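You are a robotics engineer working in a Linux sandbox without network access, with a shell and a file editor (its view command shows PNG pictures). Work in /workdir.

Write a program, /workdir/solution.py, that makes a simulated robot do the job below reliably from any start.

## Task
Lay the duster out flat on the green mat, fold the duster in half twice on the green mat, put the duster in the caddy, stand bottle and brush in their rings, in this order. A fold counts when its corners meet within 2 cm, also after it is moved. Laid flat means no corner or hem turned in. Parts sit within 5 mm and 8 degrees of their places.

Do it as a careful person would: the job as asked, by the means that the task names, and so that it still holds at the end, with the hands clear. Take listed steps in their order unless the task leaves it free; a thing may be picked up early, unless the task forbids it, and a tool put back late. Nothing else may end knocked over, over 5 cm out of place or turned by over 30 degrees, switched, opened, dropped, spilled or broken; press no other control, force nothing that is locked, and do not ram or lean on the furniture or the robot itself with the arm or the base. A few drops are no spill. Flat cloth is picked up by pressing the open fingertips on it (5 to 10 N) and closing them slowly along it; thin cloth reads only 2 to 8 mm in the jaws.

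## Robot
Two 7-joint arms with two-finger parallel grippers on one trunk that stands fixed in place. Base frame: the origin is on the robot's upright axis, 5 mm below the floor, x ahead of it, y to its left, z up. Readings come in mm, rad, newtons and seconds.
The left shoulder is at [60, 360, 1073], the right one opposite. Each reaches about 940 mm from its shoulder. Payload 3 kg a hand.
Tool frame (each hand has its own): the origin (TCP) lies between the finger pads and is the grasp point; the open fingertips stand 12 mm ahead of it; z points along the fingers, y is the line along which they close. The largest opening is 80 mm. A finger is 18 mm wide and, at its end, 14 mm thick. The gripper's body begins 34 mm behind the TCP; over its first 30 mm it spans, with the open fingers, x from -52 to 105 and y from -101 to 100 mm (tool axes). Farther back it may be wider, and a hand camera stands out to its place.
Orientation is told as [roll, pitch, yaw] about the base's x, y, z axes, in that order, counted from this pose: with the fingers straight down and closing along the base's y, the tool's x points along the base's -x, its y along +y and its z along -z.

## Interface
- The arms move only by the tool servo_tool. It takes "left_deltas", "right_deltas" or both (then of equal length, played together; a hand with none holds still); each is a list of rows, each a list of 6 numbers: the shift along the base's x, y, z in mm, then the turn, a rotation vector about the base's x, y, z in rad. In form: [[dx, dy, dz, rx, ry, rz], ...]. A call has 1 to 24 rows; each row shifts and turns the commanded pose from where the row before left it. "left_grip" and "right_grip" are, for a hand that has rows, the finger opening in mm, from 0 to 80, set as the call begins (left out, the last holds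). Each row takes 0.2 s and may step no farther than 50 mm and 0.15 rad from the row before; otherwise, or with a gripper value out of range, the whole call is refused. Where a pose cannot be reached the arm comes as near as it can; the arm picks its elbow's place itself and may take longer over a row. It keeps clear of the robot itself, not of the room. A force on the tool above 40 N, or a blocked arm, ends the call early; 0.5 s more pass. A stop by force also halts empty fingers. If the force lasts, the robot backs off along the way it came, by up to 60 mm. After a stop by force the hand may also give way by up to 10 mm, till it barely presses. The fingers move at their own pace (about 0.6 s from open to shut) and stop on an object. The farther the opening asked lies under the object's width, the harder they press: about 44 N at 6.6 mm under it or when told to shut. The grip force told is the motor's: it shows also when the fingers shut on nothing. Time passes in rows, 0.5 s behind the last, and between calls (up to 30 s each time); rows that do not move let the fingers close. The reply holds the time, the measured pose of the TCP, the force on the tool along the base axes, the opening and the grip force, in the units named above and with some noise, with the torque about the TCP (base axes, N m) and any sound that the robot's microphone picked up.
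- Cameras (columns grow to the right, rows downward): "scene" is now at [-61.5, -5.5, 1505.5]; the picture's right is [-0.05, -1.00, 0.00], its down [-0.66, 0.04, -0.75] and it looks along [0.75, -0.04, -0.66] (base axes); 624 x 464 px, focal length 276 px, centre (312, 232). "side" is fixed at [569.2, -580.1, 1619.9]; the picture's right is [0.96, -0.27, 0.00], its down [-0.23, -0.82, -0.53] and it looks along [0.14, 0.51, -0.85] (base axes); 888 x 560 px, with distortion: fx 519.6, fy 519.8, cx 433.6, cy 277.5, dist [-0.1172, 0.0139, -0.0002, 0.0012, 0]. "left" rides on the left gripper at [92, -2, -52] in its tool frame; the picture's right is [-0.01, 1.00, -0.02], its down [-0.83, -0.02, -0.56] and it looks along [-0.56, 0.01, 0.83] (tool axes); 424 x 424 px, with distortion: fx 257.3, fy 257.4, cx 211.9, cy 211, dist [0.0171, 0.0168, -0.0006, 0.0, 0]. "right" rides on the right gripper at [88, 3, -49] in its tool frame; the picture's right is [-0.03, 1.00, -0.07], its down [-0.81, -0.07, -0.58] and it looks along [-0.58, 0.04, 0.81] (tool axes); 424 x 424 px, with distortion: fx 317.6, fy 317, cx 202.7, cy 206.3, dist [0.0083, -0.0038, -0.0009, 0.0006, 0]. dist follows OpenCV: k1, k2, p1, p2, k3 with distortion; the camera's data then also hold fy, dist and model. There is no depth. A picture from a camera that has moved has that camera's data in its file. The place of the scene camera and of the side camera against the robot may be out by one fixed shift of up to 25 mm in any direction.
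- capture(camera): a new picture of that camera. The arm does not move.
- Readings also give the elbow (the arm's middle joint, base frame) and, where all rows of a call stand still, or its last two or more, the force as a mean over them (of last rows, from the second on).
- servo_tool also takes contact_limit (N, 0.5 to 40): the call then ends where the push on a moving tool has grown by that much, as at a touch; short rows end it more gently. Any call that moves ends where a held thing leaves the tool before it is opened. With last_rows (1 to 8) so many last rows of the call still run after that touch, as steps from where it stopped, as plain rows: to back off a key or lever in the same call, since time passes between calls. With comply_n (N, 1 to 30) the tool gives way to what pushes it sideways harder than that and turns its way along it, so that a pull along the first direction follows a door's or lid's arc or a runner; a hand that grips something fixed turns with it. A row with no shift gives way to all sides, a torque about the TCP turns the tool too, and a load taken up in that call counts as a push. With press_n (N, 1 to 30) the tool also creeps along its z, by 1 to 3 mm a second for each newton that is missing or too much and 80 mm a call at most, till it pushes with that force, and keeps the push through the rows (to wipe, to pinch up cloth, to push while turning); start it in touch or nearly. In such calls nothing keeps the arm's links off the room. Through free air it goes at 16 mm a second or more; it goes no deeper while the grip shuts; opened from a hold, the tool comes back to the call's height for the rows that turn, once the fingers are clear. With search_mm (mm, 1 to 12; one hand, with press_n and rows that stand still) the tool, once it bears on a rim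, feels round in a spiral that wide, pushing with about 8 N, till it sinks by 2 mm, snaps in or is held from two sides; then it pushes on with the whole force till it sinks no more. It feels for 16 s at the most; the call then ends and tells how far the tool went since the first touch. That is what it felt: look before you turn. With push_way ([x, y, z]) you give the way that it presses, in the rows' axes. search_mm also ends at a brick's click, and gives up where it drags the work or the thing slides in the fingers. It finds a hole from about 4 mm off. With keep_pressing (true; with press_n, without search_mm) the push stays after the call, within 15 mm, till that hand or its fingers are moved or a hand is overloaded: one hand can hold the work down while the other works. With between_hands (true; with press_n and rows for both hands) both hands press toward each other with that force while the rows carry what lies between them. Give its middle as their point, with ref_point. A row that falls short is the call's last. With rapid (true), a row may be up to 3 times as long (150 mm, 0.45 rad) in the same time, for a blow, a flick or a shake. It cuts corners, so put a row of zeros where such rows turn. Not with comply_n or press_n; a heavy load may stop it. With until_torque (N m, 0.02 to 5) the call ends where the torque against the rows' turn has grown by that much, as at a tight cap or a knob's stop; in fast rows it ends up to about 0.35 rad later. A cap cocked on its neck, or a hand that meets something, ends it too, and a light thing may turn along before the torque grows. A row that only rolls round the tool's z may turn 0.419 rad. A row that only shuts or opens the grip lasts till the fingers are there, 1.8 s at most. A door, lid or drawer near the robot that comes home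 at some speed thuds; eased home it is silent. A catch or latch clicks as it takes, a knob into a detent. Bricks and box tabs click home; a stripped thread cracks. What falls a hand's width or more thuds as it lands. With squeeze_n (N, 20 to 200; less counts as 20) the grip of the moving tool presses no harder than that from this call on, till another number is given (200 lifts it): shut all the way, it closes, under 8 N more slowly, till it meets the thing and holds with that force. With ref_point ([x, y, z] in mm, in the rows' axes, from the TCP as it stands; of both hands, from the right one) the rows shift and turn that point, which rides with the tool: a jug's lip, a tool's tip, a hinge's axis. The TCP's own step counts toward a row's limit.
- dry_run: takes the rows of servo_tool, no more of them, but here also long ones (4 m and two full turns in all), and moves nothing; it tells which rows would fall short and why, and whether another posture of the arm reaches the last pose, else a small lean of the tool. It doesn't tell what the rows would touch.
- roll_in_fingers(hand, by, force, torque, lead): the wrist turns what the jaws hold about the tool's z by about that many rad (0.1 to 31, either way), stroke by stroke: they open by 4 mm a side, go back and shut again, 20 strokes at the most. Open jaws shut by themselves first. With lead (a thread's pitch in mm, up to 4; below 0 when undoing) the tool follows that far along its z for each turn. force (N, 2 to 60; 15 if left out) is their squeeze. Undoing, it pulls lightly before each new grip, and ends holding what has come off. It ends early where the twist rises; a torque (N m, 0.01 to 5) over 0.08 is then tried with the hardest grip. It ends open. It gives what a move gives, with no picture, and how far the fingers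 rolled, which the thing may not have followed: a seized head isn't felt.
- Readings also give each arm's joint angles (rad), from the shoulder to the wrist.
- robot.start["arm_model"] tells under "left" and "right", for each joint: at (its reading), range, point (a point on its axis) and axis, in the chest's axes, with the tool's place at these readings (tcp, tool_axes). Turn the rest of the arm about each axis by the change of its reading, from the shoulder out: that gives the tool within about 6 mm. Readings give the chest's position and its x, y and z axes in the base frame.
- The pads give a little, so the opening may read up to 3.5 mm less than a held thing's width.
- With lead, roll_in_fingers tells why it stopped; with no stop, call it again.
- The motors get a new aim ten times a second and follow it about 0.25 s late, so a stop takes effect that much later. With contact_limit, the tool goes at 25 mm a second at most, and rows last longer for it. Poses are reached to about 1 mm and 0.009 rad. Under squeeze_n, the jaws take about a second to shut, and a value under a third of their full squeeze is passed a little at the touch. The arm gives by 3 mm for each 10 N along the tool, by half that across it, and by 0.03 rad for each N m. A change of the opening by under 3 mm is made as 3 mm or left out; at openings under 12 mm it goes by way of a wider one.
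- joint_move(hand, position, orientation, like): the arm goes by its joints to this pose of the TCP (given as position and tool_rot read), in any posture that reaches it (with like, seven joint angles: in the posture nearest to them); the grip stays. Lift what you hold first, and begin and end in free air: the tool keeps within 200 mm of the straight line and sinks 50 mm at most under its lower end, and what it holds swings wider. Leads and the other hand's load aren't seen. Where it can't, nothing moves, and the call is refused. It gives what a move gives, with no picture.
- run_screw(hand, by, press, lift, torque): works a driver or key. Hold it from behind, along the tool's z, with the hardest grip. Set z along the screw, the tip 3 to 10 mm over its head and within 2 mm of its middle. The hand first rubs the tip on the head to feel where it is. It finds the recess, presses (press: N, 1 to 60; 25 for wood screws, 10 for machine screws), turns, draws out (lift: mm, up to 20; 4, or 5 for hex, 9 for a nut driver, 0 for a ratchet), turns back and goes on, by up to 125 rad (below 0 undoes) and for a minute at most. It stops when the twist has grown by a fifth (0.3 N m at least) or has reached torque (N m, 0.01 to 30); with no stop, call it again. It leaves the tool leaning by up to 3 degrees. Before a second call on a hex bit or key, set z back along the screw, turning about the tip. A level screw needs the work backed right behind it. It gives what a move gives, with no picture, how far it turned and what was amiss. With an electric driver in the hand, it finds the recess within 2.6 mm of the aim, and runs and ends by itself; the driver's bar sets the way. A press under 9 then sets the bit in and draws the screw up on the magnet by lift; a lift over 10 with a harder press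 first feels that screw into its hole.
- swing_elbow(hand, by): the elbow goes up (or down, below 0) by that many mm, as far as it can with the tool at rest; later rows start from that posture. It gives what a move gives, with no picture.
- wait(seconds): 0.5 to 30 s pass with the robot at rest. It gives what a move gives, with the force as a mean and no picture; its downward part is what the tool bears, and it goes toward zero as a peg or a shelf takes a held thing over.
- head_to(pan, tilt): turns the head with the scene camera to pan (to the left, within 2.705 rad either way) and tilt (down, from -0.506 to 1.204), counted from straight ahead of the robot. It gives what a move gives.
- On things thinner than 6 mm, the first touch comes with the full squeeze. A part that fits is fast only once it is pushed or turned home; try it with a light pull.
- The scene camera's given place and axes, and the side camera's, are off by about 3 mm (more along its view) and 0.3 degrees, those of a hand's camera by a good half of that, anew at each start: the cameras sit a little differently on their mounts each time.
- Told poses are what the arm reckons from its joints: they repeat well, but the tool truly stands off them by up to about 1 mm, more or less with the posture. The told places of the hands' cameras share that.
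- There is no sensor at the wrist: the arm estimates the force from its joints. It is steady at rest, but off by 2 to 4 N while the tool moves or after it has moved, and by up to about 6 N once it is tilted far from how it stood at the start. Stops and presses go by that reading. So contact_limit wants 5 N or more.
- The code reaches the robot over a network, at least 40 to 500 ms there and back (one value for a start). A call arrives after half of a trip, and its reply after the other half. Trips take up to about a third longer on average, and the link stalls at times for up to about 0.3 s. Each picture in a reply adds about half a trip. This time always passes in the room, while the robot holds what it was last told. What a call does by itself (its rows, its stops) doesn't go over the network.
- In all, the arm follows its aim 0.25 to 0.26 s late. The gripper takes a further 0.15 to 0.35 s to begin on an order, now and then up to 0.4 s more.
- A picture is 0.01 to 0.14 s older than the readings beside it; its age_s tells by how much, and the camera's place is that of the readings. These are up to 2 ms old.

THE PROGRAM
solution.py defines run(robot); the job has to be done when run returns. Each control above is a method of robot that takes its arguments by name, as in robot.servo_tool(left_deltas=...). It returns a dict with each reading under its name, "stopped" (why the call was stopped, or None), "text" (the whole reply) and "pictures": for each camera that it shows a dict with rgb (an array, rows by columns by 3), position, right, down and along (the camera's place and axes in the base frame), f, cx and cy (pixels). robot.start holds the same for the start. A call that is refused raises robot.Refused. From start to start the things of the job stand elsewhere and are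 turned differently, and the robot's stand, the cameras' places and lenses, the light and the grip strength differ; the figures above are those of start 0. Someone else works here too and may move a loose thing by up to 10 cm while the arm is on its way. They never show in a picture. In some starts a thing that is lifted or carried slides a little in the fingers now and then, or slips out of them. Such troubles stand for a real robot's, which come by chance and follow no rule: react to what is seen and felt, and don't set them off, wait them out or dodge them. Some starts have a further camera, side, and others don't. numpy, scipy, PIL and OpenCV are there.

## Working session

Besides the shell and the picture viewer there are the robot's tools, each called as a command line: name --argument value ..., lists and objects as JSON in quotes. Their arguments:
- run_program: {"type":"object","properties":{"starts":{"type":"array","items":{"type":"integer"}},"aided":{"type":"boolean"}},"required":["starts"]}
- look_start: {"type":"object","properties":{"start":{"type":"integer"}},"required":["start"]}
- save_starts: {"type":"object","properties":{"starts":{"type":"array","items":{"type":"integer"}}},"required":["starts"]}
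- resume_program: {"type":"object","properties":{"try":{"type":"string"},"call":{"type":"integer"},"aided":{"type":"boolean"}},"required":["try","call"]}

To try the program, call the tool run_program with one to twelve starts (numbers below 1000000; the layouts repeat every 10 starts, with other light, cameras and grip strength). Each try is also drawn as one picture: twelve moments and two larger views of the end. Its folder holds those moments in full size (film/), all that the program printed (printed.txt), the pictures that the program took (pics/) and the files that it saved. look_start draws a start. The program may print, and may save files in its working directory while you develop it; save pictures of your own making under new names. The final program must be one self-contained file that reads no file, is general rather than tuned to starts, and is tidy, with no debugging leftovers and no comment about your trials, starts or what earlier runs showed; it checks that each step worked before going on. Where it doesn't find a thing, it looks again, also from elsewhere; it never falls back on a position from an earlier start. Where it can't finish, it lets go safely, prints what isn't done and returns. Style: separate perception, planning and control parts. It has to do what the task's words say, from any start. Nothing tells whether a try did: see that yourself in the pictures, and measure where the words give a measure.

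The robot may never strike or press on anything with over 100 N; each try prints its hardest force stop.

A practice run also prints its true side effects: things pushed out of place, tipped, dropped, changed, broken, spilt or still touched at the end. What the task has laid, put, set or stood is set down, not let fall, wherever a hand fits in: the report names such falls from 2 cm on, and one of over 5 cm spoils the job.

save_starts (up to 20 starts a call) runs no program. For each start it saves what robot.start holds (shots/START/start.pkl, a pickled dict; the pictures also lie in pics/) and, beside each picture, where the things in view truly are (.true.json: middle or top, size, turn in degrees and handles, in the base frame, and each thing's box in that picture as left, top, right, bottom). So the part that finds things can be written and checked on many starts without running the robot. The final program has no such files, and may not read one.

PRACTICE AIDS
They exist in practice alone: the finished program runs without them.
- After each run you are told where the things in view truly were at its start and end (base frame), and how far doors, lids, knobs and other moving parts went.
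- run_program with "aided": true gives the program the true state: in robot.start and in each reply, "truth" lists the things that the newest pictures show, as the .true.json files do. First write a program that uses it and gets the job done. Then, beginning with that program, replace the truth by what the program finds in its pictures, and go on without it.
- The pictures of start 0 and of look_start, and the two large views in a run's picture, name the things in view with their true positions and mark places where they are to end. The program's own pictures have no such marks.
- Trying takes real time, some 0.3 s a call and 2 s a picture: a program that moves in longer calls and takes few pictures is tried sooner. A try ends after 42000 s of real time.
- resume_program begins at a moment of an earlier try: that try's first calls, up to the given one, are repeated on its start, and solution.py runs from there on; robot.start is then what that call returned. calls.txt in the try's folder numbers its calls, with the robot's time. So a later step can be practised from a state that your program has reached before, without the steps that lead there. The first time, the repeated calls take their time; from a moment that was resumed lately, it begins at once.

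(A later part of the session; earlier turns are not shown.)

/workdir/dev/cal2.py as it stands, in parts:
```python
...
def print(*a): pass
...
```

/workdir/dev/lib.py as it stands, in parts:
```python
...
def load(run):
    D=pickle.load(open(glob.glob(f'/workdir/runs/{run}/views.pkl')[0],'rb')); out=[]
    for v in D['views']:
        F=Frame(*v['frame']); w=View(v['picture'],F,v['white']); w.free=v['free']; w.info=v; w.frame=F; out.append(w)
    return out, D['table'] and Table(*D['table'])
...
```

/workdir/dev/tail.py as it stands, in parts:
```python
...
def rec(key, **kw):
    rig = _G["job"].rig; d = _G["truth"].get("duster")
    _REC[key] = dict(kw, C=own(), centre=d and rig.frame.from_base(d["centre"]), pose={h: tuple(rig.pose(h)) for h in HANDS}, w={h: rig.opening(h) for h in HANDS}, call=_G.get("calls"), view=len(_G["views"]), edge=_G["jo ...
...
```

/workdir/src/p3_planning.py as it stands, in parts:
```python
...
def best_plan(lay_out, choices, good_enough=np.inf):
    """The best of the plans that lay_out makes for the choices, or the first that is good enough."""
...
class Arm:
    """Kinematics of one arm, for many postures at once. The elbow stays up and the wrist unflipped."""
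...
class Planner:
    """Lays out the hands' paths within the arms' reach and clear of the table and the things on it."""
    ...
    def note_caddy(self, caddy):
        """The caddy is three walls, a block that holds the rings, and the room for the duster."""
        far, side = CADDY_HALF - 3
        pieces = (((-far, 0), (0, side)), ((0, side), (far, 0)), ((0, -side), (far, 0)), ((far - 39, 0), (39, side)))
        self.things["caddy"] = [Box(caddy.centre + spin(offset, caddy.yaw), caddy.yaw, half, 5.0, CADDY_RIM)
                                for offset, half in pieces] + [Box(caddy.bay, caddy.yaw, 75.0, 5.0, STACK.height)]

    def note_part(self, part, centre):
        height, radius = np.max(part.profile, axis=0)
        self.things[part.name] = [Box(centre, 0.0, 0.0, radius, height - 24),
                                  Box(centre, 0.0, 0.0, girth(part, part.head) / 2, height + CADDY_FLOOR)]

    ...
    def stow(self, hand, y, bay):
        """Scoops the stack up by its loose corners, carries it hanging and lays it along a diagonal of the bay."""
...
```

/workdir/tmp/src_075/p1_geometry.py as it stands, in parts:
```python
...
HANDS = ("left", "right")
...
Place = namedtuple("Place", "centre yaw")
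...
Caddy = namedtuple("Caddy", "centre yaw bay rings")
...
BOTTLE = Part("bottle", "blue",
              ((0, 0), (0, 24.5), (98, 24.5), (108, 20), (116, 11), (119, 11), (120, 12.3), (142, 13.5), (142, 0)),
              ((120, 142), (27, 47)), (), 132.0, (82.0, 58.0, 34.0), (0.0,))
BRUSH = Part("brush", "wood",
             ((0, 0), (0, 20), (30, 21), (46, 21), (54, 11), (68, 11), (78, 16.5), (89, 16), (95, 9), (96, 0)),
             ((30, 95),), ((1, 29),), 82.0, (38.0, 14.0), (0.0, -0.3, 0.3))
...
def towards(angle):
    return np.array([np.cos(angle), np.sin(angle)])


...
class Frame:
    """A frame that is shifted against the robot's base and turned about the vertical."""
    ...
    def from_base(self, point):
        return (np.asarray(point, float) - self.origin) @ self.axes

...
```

```bash
cd /workdir && cat dev/test_plan.py; cat dev/test_static.py | head -30
```

```text
import pickle,time,glob
exec("".join(open(f).read() for f in sorted(glob.glob('/workdir/src/p[1-4]*.py'))))
np.set_printoptions(precision=2,suppress=True,linewidth=220,legacy='1.25')
def log(*a): pass
S=pickle.load(open('/workdir/shots/0/start.pkl','rb'))
LAYS=[(772,-140,745,5,666,158,6,794,369,667,312),(754,8,742,10,721,304,30,732,487,619,444),(766,-156,745,-4,714,167,-5,860,314,728,339),(666,-400,747,-8,678,-126,14,786,93,681,102),(748,-194,739,-6,718,86,18,854,301,746,310),(770,-208,736,1,757,81,11,813,277,689,265),(775,-153,731,0,710,172,0,845,346,703,339),(762,-110,740,6,655,175,9,783,353,634,378),(752,-72,742,5,723,235,7,771,434,642,387),(719,-251,749,-10,740,66,-17,866,224,769,231)]
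cam=(Pose(np.array([88,3,-49.]),np.array([[-.03,1,-.07],[-.81,-.07,-.58],[-.58,.04,.81]]).T),330)
for l,L in enumerate(LAYS):
    F=Frame(L[:3],np.radians(L[3])); P=Planner({h:Arm(S['arm_model'][h],S['chest position'],F) for h in HANDS},-210)
    w=lambda x,y:F.from_base([x,y,0])[:2]; yaw=np.radians(L[6]-L[3]); bay=w(*L[4:6]); c=bay+40*towards(yaw)
    P.note_caddy(Caddy(c,yaw,bay,None)); out=[]; t=time.time()
    def T(n,f):
        try: p=f(); out.append(f"{n}:{p.hand[0]}{p.score:.1f}"); return p
        except Setback: out.append(n+':FAIL')
    for h in HANDS: T('rest',lambda:P.rest(h))
    T('mat',lambda:P.lookout('right',cam,at((-20,0)),290,(0,.15))); T('cad',lambda:P.lookout('left',cam,at(c),230)); T('obl',lambda:P.lookout('right',cam,at((20,-250)),170,(0,.9)))
    T('drag',lambda:P.either_hand(lambda h:P.drag(h,Tip(np.array([0,-150.]),np.array([0,-1.]),1),[np.array([-40,150.])],36)))
    a,b=Place(np.array([0,-60.]),-.6),Place(np.array([-12,-30.]),0)
    p=T('sl',lambda:P.slide('left',a,b,np.array([-80,110.]),0)); T('sr',lambda:P.slide('right',a,b,np.array([50,-115.]),0,partner=p))
    p=T('f1',lambda:P.fold('left',102,np.array([-22,102.]),0,FIRST_ARC)); T('f1',lambda:P.fold('right',-162,np.array([-22,-162.]),0,FIRST_ARC,p))
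    T('pack',lambda:P.slide('right',Place(np.array([-100,-30.]),0),Place(np.array([-97,-40.]),1.6),np.zeros(2),80,yaws=(0,np.pi)))
    T('f2',lambda:P.fold('right',-15,np.array([-10,-15.]),0,SECOND_ARC))
    for part,xy in ((BOTTLE,L[7:9]),(BRUSH,L[9:11])): P.note_part(part,w(*xy))
    for y in (-60,40): T('stow',lambda:P.either_hand(lambda h:P.stow(h,y,Place(bay,yaw))))
    for part,xy,s in ((BOTTLE,L[7:9],1),(BRUSH,L[9:11],-1)):
        del P.things[part.name]; r=c+spin(RING_OFFSET*(1,s),yaw)
        T(part.name,lambda:P.either_hand(lambda h:P.stand(h,part,w(*xy),r))); P.note_part(part,r)
    print(l,*out,round(time.time()-t,1))
import os,sys,glob,pickle,time,builtins; os.chdir('/workdir/tmp')
exec(open('/workdir/src/p1_geometry.py').read()+open('/workdir/src/p2_perception.py').read())
np.set_printoptions(precision=1,suppress=True,linewidth=220,legacy='1.25')
V='-v' in sys.argv
def log(*a): 
    if V: builtins.print('   ',*a)
def fingers(p,R,w=80):
    return [p+np.vstack([box_points([-13,13],[s*(w/2-3),s*(w/2+19)],[-12,15]),box_points([-13,13],[s*(w/2+5),s*(w/2+50)],[-45])])@R.T for s in (1,-1)]
for d in sorted(glob.glob('/workdir/runs/020_*')):
    D=pickle.load(open(d+'/data.pkl','rb')); T=D['truth']; t0=time.time()
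    W={'scene':table_white(D['scene'][0]['rgb']),'r':table_white(D['mat'][0]['rgb']),'l':table_white(D['caddy'][0]['rgb'])}
    def view(k,F):
        pic,m=D[k]
        return View(pic,F,W['scene' if k=='scene' else 'r' if 'mat' in k else 'l'],[F.from_base(x) for x in fingers(*m)] if m else ())
    F=Frame([0,0,740],0)
    c=spot_patch(view('scene',F),'green',(750,0),np.array([400.,900]),0,30000)
    vs=[view(k,F) for k in('mat','mat2')]
    z=mat_height(vs,c); pl,half=find_mat(vs,c,z)
    F=Frame(F.to_base(at(pl.centre,z)),pl.yaw); m=T['green mat_top']
    e=[find_table_edge(view(k,F),half) for k in ('mat','mat2')]
    cc=spot_patch(view('scene',F),'yellow',(0,300),np.array([210.,500]),20,20000)
    out=[]
    tc=F.from_base(T['caddy']['centre'])[:2]
    for k in ('caddy','things','brush'):
        cd=find_caddy(view(k,F),cc)
        out.append(None if cd is None else np.r_[cd.centre-tc,np.degrees(cd.yaw+F.yaw)-T['caddy']['yaw']-90])
        if k=='caddy': caddy=cd
    for part,name in ((BOTTLE,'shelf cleaner bottle'),(BRUSH,'round shelf brush')):
        t=F.from_base(T[name]['centre'])[:2]
        for k in ('things',part.name):
```

```bash
cd /workdir && cat > tmp/tp.py <<'EOF'
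import pickle,time,glob
exec("".join(l for f in sorted(glob.glob('/workdir/src/p[1-4]*.py')) for l in open(f) if not l.rstrip().endswith('#D')))
S=pickle.load(open('/workdir/shots/0/start.pkl','rb'))
LAYS=[(772,-140,745,5,666,158,6,794,369,667,312),(754,8,742,10,721,304,30,732,487,619,444),(766,-156,745,-4,714,167,-5,860,314,728,339),(666,-400,747,-8,678,-126,14,786,93,681,102),(748,-194,739,-6,718,86,18,854,301,746,310),(770,-208,736,1,757,81,11,813,277,689,265),(775,-153,731,0,710,172,0,845,346,703,339),(762,-110,740,6,655,175,9,783,353,634,378),(752,-72,742,5,723,235,7,771,434,642,387),(719,-251,749,-10,740,66,-17,866,224,769,231)]
H0=HOIST
for l,L in enumerate(LAYS):
    F=Frame(L[:3],np.radians(L[3])); P=Planner({h:Arm(S['arm_model'][h],S['chest position'],F) for h in HANDS},-210)
    w=lambda x,y:F.from_base([x,y,0])[:2]; yaw=np.radians(L[6]-L[3]); bay=w(*L[4:6]); c=bay+40*towards(yaw)
    P.note_caddy(Caddy(c,yaw,bay,None)); out=[]; t=time.time()
    for part,xy in ((BOTTLE,L[7:9]),(BRUSH,L[9:11])): P.note_part(part,w(*xy))
    for y in (-75,-50):
      for HOIST in (H0[1:],H0):
        try: p=best_plan(lambda h:P.stow(h,y,Place(bay,yaw)),HANDS); out.append(f"{p.hand[0]}{p.score:.2f}")
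        except Setback: out.append('FAIL')
    print(l,*out,round(time.time()-t,1))
EOF
python tmp/tp.py
```

```text
0 l0.93 l0.93 l0.93 l0.93 5.1
1 l0.93 l0.93 l0.93 l0.93 4.9
2 l0.93 l0.93 l0.93 l0.93 4.7
3 r0.26 r0.26 r0.25 r0.25 5.2
4 l0.93 l0.93 l0.93 l0.93 5.0
5 l0.66 l0.66 l0.78 l0.78 5.1
6 l0.93 l0.93 l0.93 l0.93 4.8
7 l0.93 l0.93 l0.93 l0.93 5.3
8 l0.93 l0.93 l0.93 l0.93 5.0
9 l0.93 l0.93 l0.93 l0.93 5.1
```

run_program --starts '[260,261,262,263,264,265,266,267,268,269]' --aided true

```text
start 260: the program ran to its end; ended at 647 s after 299 calls; force stops 0; side effects: none; picture: runs/093_start260/film.png
truly, at the start (base frame, mm): duster middle [757.0, -393.0, 763.0], its own corners [[747.0, -414.0, 747.0], [868.0, -434.0, 748.0], [732.0, -291.0, 749.0], [609.0, -460.0, 749.0]], 36% lying open; green mat top [772.0, -140.0, 745.0], turned -85.0 degrees; caddy top [666.0, 158.0, 749.0], turned -84.0 degrees; caddy middle [706.0, 162.0, 765.0], turned -84.0 degrees; shelf cleaner bottle middle [794.0, 369.0, 816.0], turned -98.0 degrees; round shelf brush middle [667.0, 312.0, 793.0], turned -75.0 degrees
truly, at the end (base frame, mm): duster middle [667.0, 159.0, 763.0], its own corners [[593.0, 85.0, 757.0], [599.0, 85.0, 752.0], [602.0, 76.0, 767.0], [590.0, 80.0, 763.0]], 25% lying open; green mat top [772.0, -140.0, 745.0], turned -85.0 degrees; caddy top [666.0, 158.0, 749.0], turned -84.0 degrees; caddy middle [706.0, 162.0, 765.0], turned -84.0 degrees; shelf cleaner bottle middle [794.0, 369.0, 816.0], turned -98.0 degrees; round shelf brush middle [667.0, 312.0, 793.0], turned -75.0 degrees
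truly, parts that move: ceiling light switch turns from -7 (shut) to 7 (open) degrees: 7 at the start, 7 to 7 on the way, 7 at the end; shelf light switch turns from -7 (shut) to 7 (open) degrees: 7 at the start, 7 to 7 on the way, 7 at the end

start 261: the program ran to its end; ended at 428 s after 189 calls; force stops 0; side effects: none; picture: runs/093_start261/film.png
truly, at the start (base frame, mm): duster middle [824.0, -272.0, 763.0], its own corners [[815.0, -294.0, 745.0], [937.0, -311.0, 745.0], [765.0, -173.0, 747.0], [689.0, -323.0, 748.0]], 32% lying open; green mat top [754.0, 8.0, 742.0], turned -80.0 degrees; caddy top [721.0, 304.0, 746.0], turned -60.0 degrees; caddy middle [755.0, 324.0, 762.0], turned -60.0 degrees; shelf cleaner bottle middle [732.0, 488.0, 813.0], turned -61.0 degrees; round shelf brush middle [619.0, 444.0, 790.0], turned -88.0 degrees
truly, at the end (base frame, mm): duster middle [716.0, 305.0, 759.0], its own corners [[680.0, 202.0, 756.0], [687.0, 208.0, 749.0], [693.0, 204.0, 768.0], [688.0, 202.0, 763.0]], 25% lying open; green mat top [754.0, 8.0, 742.0], turned -80.0 degrees; caddy top [721.0, 304.0, 746.0], turned -60.0 degrees; caddy middle [755.0, 324.0, 762.0], turned -60.0 degrees; shelf cleaner bottle middle [732.0, 488.0, 813.0], turned -61.0 degrees; round shelf brush middle [619.0, 444.0, 790.0], turned -88.0 degrees; shelf light switch middle [741.0, -610.0, 1145.0], turned to 7.0 degrees (shut -7.0, open 7.0); ceiling light switch middle [768.0, -605.0, 1145.0], turned to 7.0 degrees (shut -7.0, open 7.0)
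truly, parts that move: shelf light switch turns from -7 (shut) to 7 (open) degrees: 7 at the start, 7 to 7 on the way, 7 at the end; ceiling light switch turns from -7 (shut) to 7 (open) degrees: 7 at the start, 7 to 7 on the way, 7 at the end

start 262: the program ran to its end; ended at 424 s after 180 calls; force stops 0; side effects: none; picture: runs/093_start262/film.png
truly, at the start (base frame, mm): duster middle [795.0, -375.0, 764.0], its own corners [[777.0, -391.0, 747.0], [872.0, -480.0, 748.0], [825.0, -267.0, 749.0], [646.0, -338.0, 750.0]], 34% lying open; green mat top [766.0, -156.0, 745.0], turned -94.0 degrees; caddy top [714.0, 167.0, 749.0], turned -95.0 degrees; caddy middle [754.0, 163.0, 765.0], turned -95.0 degrees; shelf cleaner bottle middle [860.0, 314.0, 816.0], turned -81.0 degrees; round shelf brush middle [728.0, 339.0, 793.0], turned -88.0 degrees
truly, at the end (base frame, mm): duster middle [709.0, 167.0, 762.0], its own corners [[625.0, 105.0, 760.0], [630.0, 98.0, 752.0], [633.0, 96.0, 766.0], [619.0, 113.0, 767.0]], 26% lying open; green mat top [766.0, -156.0, 745.0], turned -94.0 degrees; caddy top [714.0, 167.0, 749.0], turned -95.0 degrees; caddy middle [754.0, 163.0, 765.0], turned -95.0 degrees; shelf cleaner bottle middle [860.0, 314.0, 816.0], turned -81.0 degrees; round shelf brush middle [728.0, 339.0, 793.0], turned -88.0 degrees
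truly, parts that move: shelf light switch turns from -7 (shut) to 7 (open) degrees: 7 at the start, 7 to 7 on the way, 7 at the end; ceiling light switch turns from -7 (shut) to 7 (open) degrees: 7 at the start, 7 to 7 on the way, 7 at the end

start 263: the program ran to its end; ended at 382 s after 182 calls; force stops 0; side effects: none; picture: runs/093_start263/film.png
truly, at the start (base frame, mm): duster middle [597.0, -685.0, 766.0], its own corners [[579.0, -695.0, 751.0], [664.0, -781.0, 749.0], [639.0, -544.0, 752.0], [443.0, -654.0, 751.0]], 34% lying open; green mat top [666.0, -400.0, 747.0], turned -98.0 degrees; caddy top [678.0, -126.0, 751.0], turned -76.0 degrees; caddy middle [716.0, -116.0, 767.0], turned -76.0 degrees; shelf cleaner bottle middle [786.0, 93.0, 818.0], turned -71.0 degrees; round shelf brush middle [681.0, 102.0, 795.0], turned -79.0 degrees
truly, at the end (base frame, mm): duster middle [674.0, -125.0, 765.0], its own corners [[606.0, -209.0, 760.0], [615.0, -211.0, 754.0], [625.0, -215.0, 771.0], [616.0, -213.0, 767.0]], 24% lying open; green mat top [666.0, -400.0, 747.0], turned -98.0 degrees; caddy top [678.0, -126.0, 751.0], turned -76.0 degrees; caddy middle [716.0, -116.0, 767.0], turned -76.0 degrees; shelf cleaner bottle middle [786.0, 93.0, 818.0], turned -71.0 degrees; round shelf brush middle [681.0, 102.0, 795.0], turned -79.0 degrees
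truly, parts that move: ceiling light switch turns from -7 (shut) to 7 (open) degrees: 7 at the start, 7 to 7 on the way, 7 at the end; shelf light switch turns from -7 (shut) to 7 (open) degrees: 7 at the start, 7 to 7 on the way, 7 at the end

start 264: the program ran to its end; ended at 374 s after 184 calls; force stops 0; side effects: none; picture: runs/093_start264/film.png
truly, at the start (base frame, mm): duster middle [687.0, -403.0, 756.0], its own corners [[671.0, -418.0, 742.0], [751.0, -511.0, 742.0], [724.0, -240.0, 744.0], [542.0, -360.0, 743.0]], 42% lying open; green mat top [748.0, -194.0, 739.0], turned -96.0 degrees; caddy top [718.0, 86.0, 743.0], turned -72.0 degrees; caddy middle [756.0, 99.0, 759.0], turned -72.0 degrees; shelf cleaner bottle middle [854.0, 301.0, 810.0], turned -112.0 degrees; round shelf brush middle [746.0, 310.0, 787.0], turned -135.0 degrees
truly, at the end (base frame, mm): duster middle [716.0, 90.0, 756.0], its own corners [[660.0, -1.0, 753.0], [664.0, -2.0, 746.0], [676.0, -3.0, 764.0], [665.0, -4.0, 760.0]], 24% lying open; green mat top [748.0, -194.0, 739.0], turned -96.0 degrees; caddy top [718.0, 86.0, 743.0], turned -72.0 degrees; caddy middle [756.0, 99.0, 759.0], turned -72.0 degrees; shelf cleaner bottle middle [854.0, 301.0, 810.0], turned -112.0 degrees; round shelf brush middle [746.0, 310.0, 787.0], turned -135.0 degrees
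truly, parts that move: ceiling light switch turns from -7 (shut) to 7 (open) degrees: 7 at the start, 7 to 7 on the way, 7 at the end

start 265: the program ran to its end; ended at 586 s after 240 calls; force stops 0; side effects: none; picture: runs/093_start265/film.png
truly, at the start (base frame, mm): duster middle [831.0, -393.0, 756.0], its own corners [[811.0, -406.0, 739.0], [896.0, -488.0, 739.0], [844.0, -273.0, 741.0], [685.0, -360.0, 741.0]], 33% lying open; green mat top [770.0, -208.0, 736.0], turned -89.0 degrees; caddy top [757.0, 81.0, 740.0], turned -79.0 degrees; caddy middle [796.0, 88.0, 756.0], turned -79.0 degrees; shelf cleaner bottle middle [813.0, 277.0, 807.0], turned -110.0 degrees; round shelf brush middle [689.0, 265.0, 784.0], turned -75.0 degrees
truly, at the end (base frame, mm): duster middle [752.0, 83.0, 753.0], its own corners [[691.0, -4.0, 749.0], [697.0, -6.0, 743.0], [700.0, -2.0, 760.0], [685.0, -1.0, 757.0]], 25% lying open; green mat top [770.0, -208.0, 736.0], turned -89.0 degrees; caddy top [757.0, 81.0, 740.0], turned -79.0 degrees; caddy middle [796.0, 88.0, 756.0], turned -79.0 degrees; shelf cleaner bottle middle [813.0, 277.0, 807.0], turned -110.0 degrees; round shelf brush middle [689.0, 265.0, 784.0], turned -75.0 degrees
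truly, parts that move: ceiling light switch turns from -7 (shut) to 7 (open) degrees: 7 at the start, 7 to 7 on the way, 7 at the end

start 266: the program ran to its end; ended at 573 s after 271 calls; force stops 0; side effects: none; picture: runs/093_start266/film.png
truly, at the start (base frame, mm): duster middle [766.0, -407.0, 751.0], its own corners [[746.0, -419.0, 734.0], [843.0, -494.0, 734.0], [769.0, -278.0, 735.0], [605.0, -402.0, 736.0]], 34% lying open; green mat top [775.0, -153.0, 731.0], turned -90.0 degrees; caddy top [710.0, 172.0, 735.0], turned -90.0 degrees; caddy middle [750.0, 172.0, 751.0], turned -90.0 degrees; shelf cleaner bottle middle [845.0, 347.0, 802.0], turned -115.0 degrees; round shelf brush middle [703.0, 339.0, 779.0], turned -67.0 degrees
truly, at the end (base frame, mm): duster middle [706.0, 171.0, 751.0], its own corners [[632.0, 94.0, 745.0], [637.0, 94.0, 741.0], [647.0, 99.0, 738.0], [640.0, 97.0, 761.0]], 23% lying open; green mat top [775.0, -153.0, 731.0], turned -90.0 degrees; caddy top [710.0, 172.0, 735.0], turned -90.0 degrees; caddy middle [750.0, 172.0, 751.0], turned -90.0 degrees; shelf cleaner bottle middle [845.0, 347.0, 802.0], turned -115.0 degrees; round shelf brush middle [703.0, 339.0, 779.0], turned -67.0 degrees

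start 267: the program ran to its end; ended at 449 s after 187 calls; force stops 0; side effects: none; picture: runs/093_start267/film.png
truly, at the start (base frame, mm): duster middle [817.0, -388.0, 759.0], its own corners [[807.0, -412.0, 742.0], [927.0, -447.0, 742.0], [790.0, -278.0, 744.0], [664.0, -430.0, 744.0]], 35% lying open; green mat top [762.0, -110.0, 740.0], turned -84.0 degrees; caddy top [655.0, 175.0, 743.0], turned -81.0 degrees; caddy middle [694.0, 181.0, 759.0], turned -81.0 degrees; shelf cleaner bottle middle [783.0, 353.0, 810.0], turned -99.0 degrees; round shelf brush middle [634.0, 378.0, 787.0], turned -112.0 degrees
truly, at the end (base frame, mm): duster middle [649.0, 176.0, 756.0], its own corners [[582.0, 88.0, 752.0], [590.0, 96.0, 746.0], [593.0, 88.0, 763.0], [583.0, 90.0, 760.0]], 25% lying open; green mat top [762.0, -110.0, 740.0], turned -84.0 degrees; caddy top [655.0, 175.0, 743.0], turned -81.0 degrees; caddy middle [694.0, 181.0, 759.0], turned -81.0 degrees; shelf cleaner bottle middle [783.0, 353.0, 810.0], turned -99.0 degrees; round shelf brush middle [634.0, 378.0, 787.0], turned -112.0 degrees; shelf light switch middle [700.0, -725.0, 1142.0], turned to 7.0 degrees (shut -7.0, open 7.0)
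truly, parts that move: shelf light switch turns from -7 (shut) to 7 (open) degrees: 7 at the start, 7 to 7 on the way, 7 at the end; ceiling light switch turns from -7 (shut) to 7 (open) degrees: 7 at the start, 7 to 7 on the way, 7 at the end

start 268: the program ran to its end; ended at 419 s after 181 calls; force stops 0; side effects: none; picture: runs/093_start268/film.png
truly, at the start (base frame, mm): duster middle [813.0, -329.0, 762.0], its own corners [[803.0, -354.0, 745.0], [920.0, -368.0, 745.0], [783.0, -219.0, 746.0], [662.0, -387.0, 747.0]], 35% lying open; green mat top [752.0, -72.0, 742.0], turned -85.0 degrees; caddy top [723.0, 235.0, 746.0], turned -83.0 degrees; caddy middle [763.0, 240.0, 762.0], turned -83.0 degrees; shelf cleaner bottle middle [771.0, 434.0, 813.0], turned -61.0 degrees; round shelf brush middle [642.0, 387.0, 790.0], turned -78.0 degrees
truly, at the end (base frame, mm): duster middle [724.0, 229.0, 760.0], its own corners [[656.0, 143.0, 757.0], [667.0, 147.0, 749.0], [659.0, 150.0, 768.0], [656.0, 148.0, 763.0]], 25% lying open; green mat top [752.0, -72.0, 742.0], turned -85.0 degrees; caddy top [723.0, 235.0, 746.0], turned -83.0 degrees; caddy middle [763.0, 240.0, 762.0], turned -83.0 degrees; shelf cleaner bottle middle [771.0, 434.0, 813.0], turned -61.0 degrees; round shelf brush middle [642.0, 387.0, 790.0], turned -78.0 degrees
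truly, parts that move: shelf light switch turns from -7 (shut) to 7 (open) degrees: 7 at the start, 7 to 7 on the way, 7 at the end; ceiling light switch turns from -7 (shut) to 7 (open) degrees: 7 at the start, 7 to 7 on the way, 7 at the end

start 269: the program ran to its end; ended at 367 s after 174 calls; force stops 0; side effects: none; picture: runs/093_start269/film.png
truly, at the start (base frame, mm): duster middle [689.0, -484.0, 767.0], its own corners [[679.0, -502.0, 752.0], [801.0, -534.0, 752.0], [644.0, -389.0, 752.0], [542.0, -527.0, 754.0]], 34% lying open; green mat top [719.0, -251.0, 749.0], turned -100.0 degrees; caddy top [740.0, 66.0, 753.0], turned -107.0 degrees; caddy middle [778.0, 54.0, 769.0], turned -107.0 degrees; shelf cleaner bottle middle [866.0, 224.0, 820.0], turned -104.0 degrees; round shelf brush middle [769.0, 231.0, 797.0], turned -86.0 degrees; ceiling light switch middle [519.0, -830.0, 1152.0], turned to 7.0 degrees (shut -7.0, open 7.0)
truly, at the end (base frame, mm): duster middle [739.0, 70.0, 767.0], its own corners [[645.0, 23.0, 762.0], [651.0, 25.0, 756.0], [645.0, 24.0, 773.0], [644.0, 30.0, 769.0]], 24% lying open; green mat top [719.0, -251.0, 749.0], turned -100.0 degrees; caddy top [740.0, 66.0, 753.0], turned -107.0 degrees; caddy middle [778.0, 54.0, 769.0], turned -107.0 degrees; shelf cleaner bottle middle [866.0, 224.0, 820.0], turned -104.0 degrees; round shelf brush middle [769.0, 231.0, 797.0], turned -86.0 degrees
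truly, parts that move: ceiling light switch turns from -7 (shut) to 7 (open) degrees: 7 at the start, 7 to 7 on the way, 7 at the end
```

```bash
cd /workdir && python dev/dec.py 093 | cut -c1-230; grep -h -E "SETBACK|FAILURE|PLOUGH|Error|STOP" runs/093_*/log.txt | cut -c1-200; cat tmp/stages.py | head -40
```

```text
260 r z28 d1.9 s-0.2 held +5,+26 err +4 miss +6,+6 drag +7,+0 t-x +23 gap +3,-4,+8
260 l z29 d1.5 s+0.0 held +12,+20 err +4 miss -1,-2 drag +0,+0 t-x +30 gap -1,-8,+11
261 r z29 d1.9 s-0.2 held +9,+26 err +8 miss +6,+6 drag +5,+0 t-x +22 gap +5,-8,+14
261 l z27 d1.9 s-0.0 held +4,+25 err +4 miss +6,-4 drag +2,-2 t-x +18 gap -1,-5,+9
262 r z29 d1.9 s-0.2 held +6,+26 err +5 miss -1,+8 drag +5,+0 t-x +17 gap -2,-2,+20
262 l z28 d1.5 s+0.0 held +8,+28 err +3 miss -2,-2 drag +3,-1 t-x +30 gap -5,-7,+8
263 r z28 d1.9 s+0.2 held +6,+29 err +6 miss +2,-1 drag +5,-1 t-x +20 gap +2,-8,+11
263 l z37 d1.3 s-0.2 held +8,+24 err +3 miss +0,-6 drag +0,+0 t-x +35 gap -4,-8,+8
264 r z27 d1.9 s-0.2 held +6,+25 err +5 miss +5,+6 drag +4,+0 t-x +20 gap +2,-3,+13
264 l z28 d1.5 s+0.0 held +8,+26 err +5 miss +5,-0 drag +4,-1 t-x +30 gap -0,-7,+10
265 r z29 d1.9 s+0.4 held -1,+26 err +2 miss +9,-2 drag +2,+0 t-x +11 gap -4,-5,+10
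265 l z37 d1.3 s+0.0 held +4,+23 err +2 miss +6,-6 drag +0,+0 t-x +34 gap -3,-8,+7
266 r z28 d1.9 s-0.2 held +16,+17 err +7 miss -2,-2 drag +3,+0 t-x +26 gap +10,-7,+9
266 l z28 d1.5 s-0.0 held +8,+28 err +7 miss +9,-13 drag +3,+1 t-x +31 gap +4,-3,+7
267 r z29 d1.9 s-0.2 held +14,+25 err +6 miss +2,+8 drag +3,-1 t-x +24 gap +10,-6,+12
267 l z28 d1.7 s+0.0 held +13,+27 err +5 miss -2,+0 drag +0,+0 t-x +26 gap +0,-6,+9
268 r z28 d1.9 s-0.2 held +11,+31 err +6 miss +4,+8 drag +4,+0 t-x +23 gap +8,-10,+14
268 l z28 d1.7 s+0.0 held +14,+21 err +9 miss +2,+0 drag +1,+0 t-x +27 gap +6,-9,+10
269 r z28 d1.9 s-0.2 held +11,+26 err +5 miss +1,+2 drag +5,-0 t-x +23 gap +5,-10,+9
269 l z37 d1.3 s+0.0 held +3,+28 err +4 miss +3,-12 drag -1,+0 t-x +32 gap -3,-7,+5
mean +8,+25,+5,+3,-0,+3,-0,+25,+2,-7,+10
sd [4.3 3.2 1.8 3.6 6.1 2.2 0.6 6.  4.6 2.2 3.2]
260 z41 d1.9 s-0.2 held +16,+58 err -1,+1 miss -1,-4 drag +1,+0 t-x +23,+63 | +4,+1 +9,+4 +3,+7 =10/18
261 z43 d1.7 s-0.2 held +18,+56 err -2,+2 miss -8,-7 drag +1,+0 t-x +32,+64 | +8,+5 +7,+9 +6,+9 =11/22
262 z42 d1.9 s-0.2 held +14,+44 err -2,+2 miss -18,-6 drag +0,+1 t-x +36,+61 | +2,+1 +13,-4 +0,+6 =16/20
263 z42 d1.9 s-0.2 held +13,+56 err -2,+2 miss +2,+1 drag +1,+0 t-x +20,+61 | +8,+1 +5,-0 +3,+7 =8/18
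264 z42 d1.9 s-0.2 held +15,+56 err +1,+3 miss +2,-2 drag +3,-0 t-x +20,+64 | +4,+3 +5,+6 +2,+8 =9/20
265 z42 d1.9 s-0.2 held +3,+41 err -1,+7 miss +1,+2 drag +3,+1 t-x +27,+51 | +3,-4 +12,-8 +5,-1 =14/22
266 z42 d1.9 s-0.2 held +10,+50 err +2,-1 miss -4,-16 drag +1,+0 t-x +31,+60 | +7,+10 +20,+7 +11,+5 =21/23
267 z42 d1.9 s-0.2 held +20,+56 err -0,-3 miss +1,-0 drag +3,+0 t-x +22,+62 | +6,+9 +9,+2 +2,+5 =11/19
268 z41 d1.9 s-0.2 held +26,+52 err -0,-1 miss -3,-1 drag +0,+1 t-x +26,+60 | +9,+8 +12,+3 +9,-2 =13/22
269 z42 d1.9 s-0.2 held +14,+50 err -2,-2 miss -14,-5 drag +0,+0 t-x +38,+60 | +10,+5 +16,-1 +16,+5 =17/23
mean +15,+52,-1,+1,-4,-4,+1,+0,+27,+61,+6,+4,+11,+2,+6,+5
sd [5.7 5.5 1.2 2.6 6.7 4.9 1.3 0.3 6.2 3.5 2.6 4.2 4.4 4.8 4.6 3.4]
260 edge +0,+0,-2,+4,-4,+6 stow +2,-1,+2,-4,-1,-4 | bay +6,-0 +9,+5 -3,+9 =13/18 off +1,+1 -0.05
261 edge +1,+1,+1,+2,-3,+5 stow -0,-4,-5,-5,-6,-7 | bay +9,+2 +2,+6 -3,+6 =13/20 off -4,+3 -0.02
262 edge +2,+2,+1,+2,-0,+4 stow +2,-10,-2,-12,-4,-8 | bay +6,-6 +13,-14 -3,+2 =22/24 off -5,-0 -0.03
263 edge +1,+2,-1,+3,-3,+5 stow -0,-7,-5,-1,-9,-6 | bay +8,-4 -1,+2 -9,+6 =20/23 off -4,+2 -0.04
264 edge +1,+1,+0,+3,-4,+4 stow -2,-7,-6,-6,-10,-8 | bay +4,-2 -0,+2 -11,+4 =16/22 off -1,+4 -0.02
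265 edge +0,+2,-0,+6,-5,+8 stow +2,-1,-1,-6,-4,-10 | bay +6,-3 +11,-7 -4,-3 =15/19 off -5,+3 +0.00
266 edge +1,-1,-3,+3,-4,+5 stow +3,-5,-2,-6,+0,-9 | bay +10,+4 +15,+4 +7,+2 =16/24 off -4,-1 +0.03
267 edge +1,-0,-1,+3,-5,+5 stow +2,-2,-1,-0,+1,-1 | bay +9,+7 +8,+5 -2,+8 =11/19 off -6,+2 -0.00
268 edge -0,+0,-1,+2,-3,+4 stow +3,-6,-1,-7,+2,-6 | bay +11,+3 +11,-2 +8,-4 =12/21 off +0,-6 -0.01
269 edge +1,-1,+0,+2,-2,+3 stow -6,-1,-7,-4,-9,-5 | bay +5,+4 +8,-2 +5,+3 =9/18 off -2,+4 -0.05
mean +1,-4,-3,-2,-7,-2,+7,+0,+8,-0,-1,+3
sd [2.5 2.5 2.4 3.6 3.9 2.5 2.4 3.9 5.2 5.9 6.1 4.2]
import os,sys
from PIL import Image,ImageDraw
s=190; W=Image.new('RGB',(8*s,5*s))
for k,st in enumerate(range(240,250)):
    d=f'runs/075_start{st}/pics/'
    A=[n for n in sorted(os.listdir(d)) if n.endswith('.png') and 'side' not in n and int(n[:3])>0]
    sc=[i for i,n in enumerate(A) if 'scene' in n]
    N=A[sc[2]+1:sc[3]]
    i=next(i for i,n in enumerate(N[:-1]) if int(N[i+1][:3])-int(n[:3])==1)
    j=max(i for i,n in enumerate(N) if 'left' in n)
    picks=[N[i-2],N[i+2],N[j+1],A[sc[6]-1]]
    for c,n in enumerate(picks):
        m=Image.open(d+n).convert('RGB').crop((32,12,392,372)).resize((s,s),Image.LANCZOS); ImageDraw.Draw(m).text((3,3),f'{st} {n[:-4]}',fill=(255,255,0)); W.paste(m,(s*(c+4*(k%2)),s*(k//2)))
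W.save('tmp/a.png')
```

```bash
cd /workdir && cat > tmp/m.py <<'EOF'
import sys,pickle,glob,numpy as np,cv2
rows=[]
for s in sys.argv[2:]:
    d=glob.glob(f'/workdir/runs/{sys.argv[1]}_start{s}')[0]; W=pickle.load(open(d+'/views.pkl','rb'))['views']; R=pickle.load(open(d+'/rec.pkl','rb'))
    idx=[R['fold1']['view']-1,R['edge2']['view']-1,R['miss2']['view']-2,R['fold2']['view']-1,R['bay']['view']-1]
    rows.append(np.hstack([cv2.resize(W[i]['picture']['rgb'],(340,340),interpolation=cv2.INTER_AREA) for i in idx]))
cv2.imwrite('/workdir/tmp/a.png',np.vstack(rows)[...,::-1])
EOF
python tmp/m.py 093 262 266 263 264
```

```text
(no output)
```

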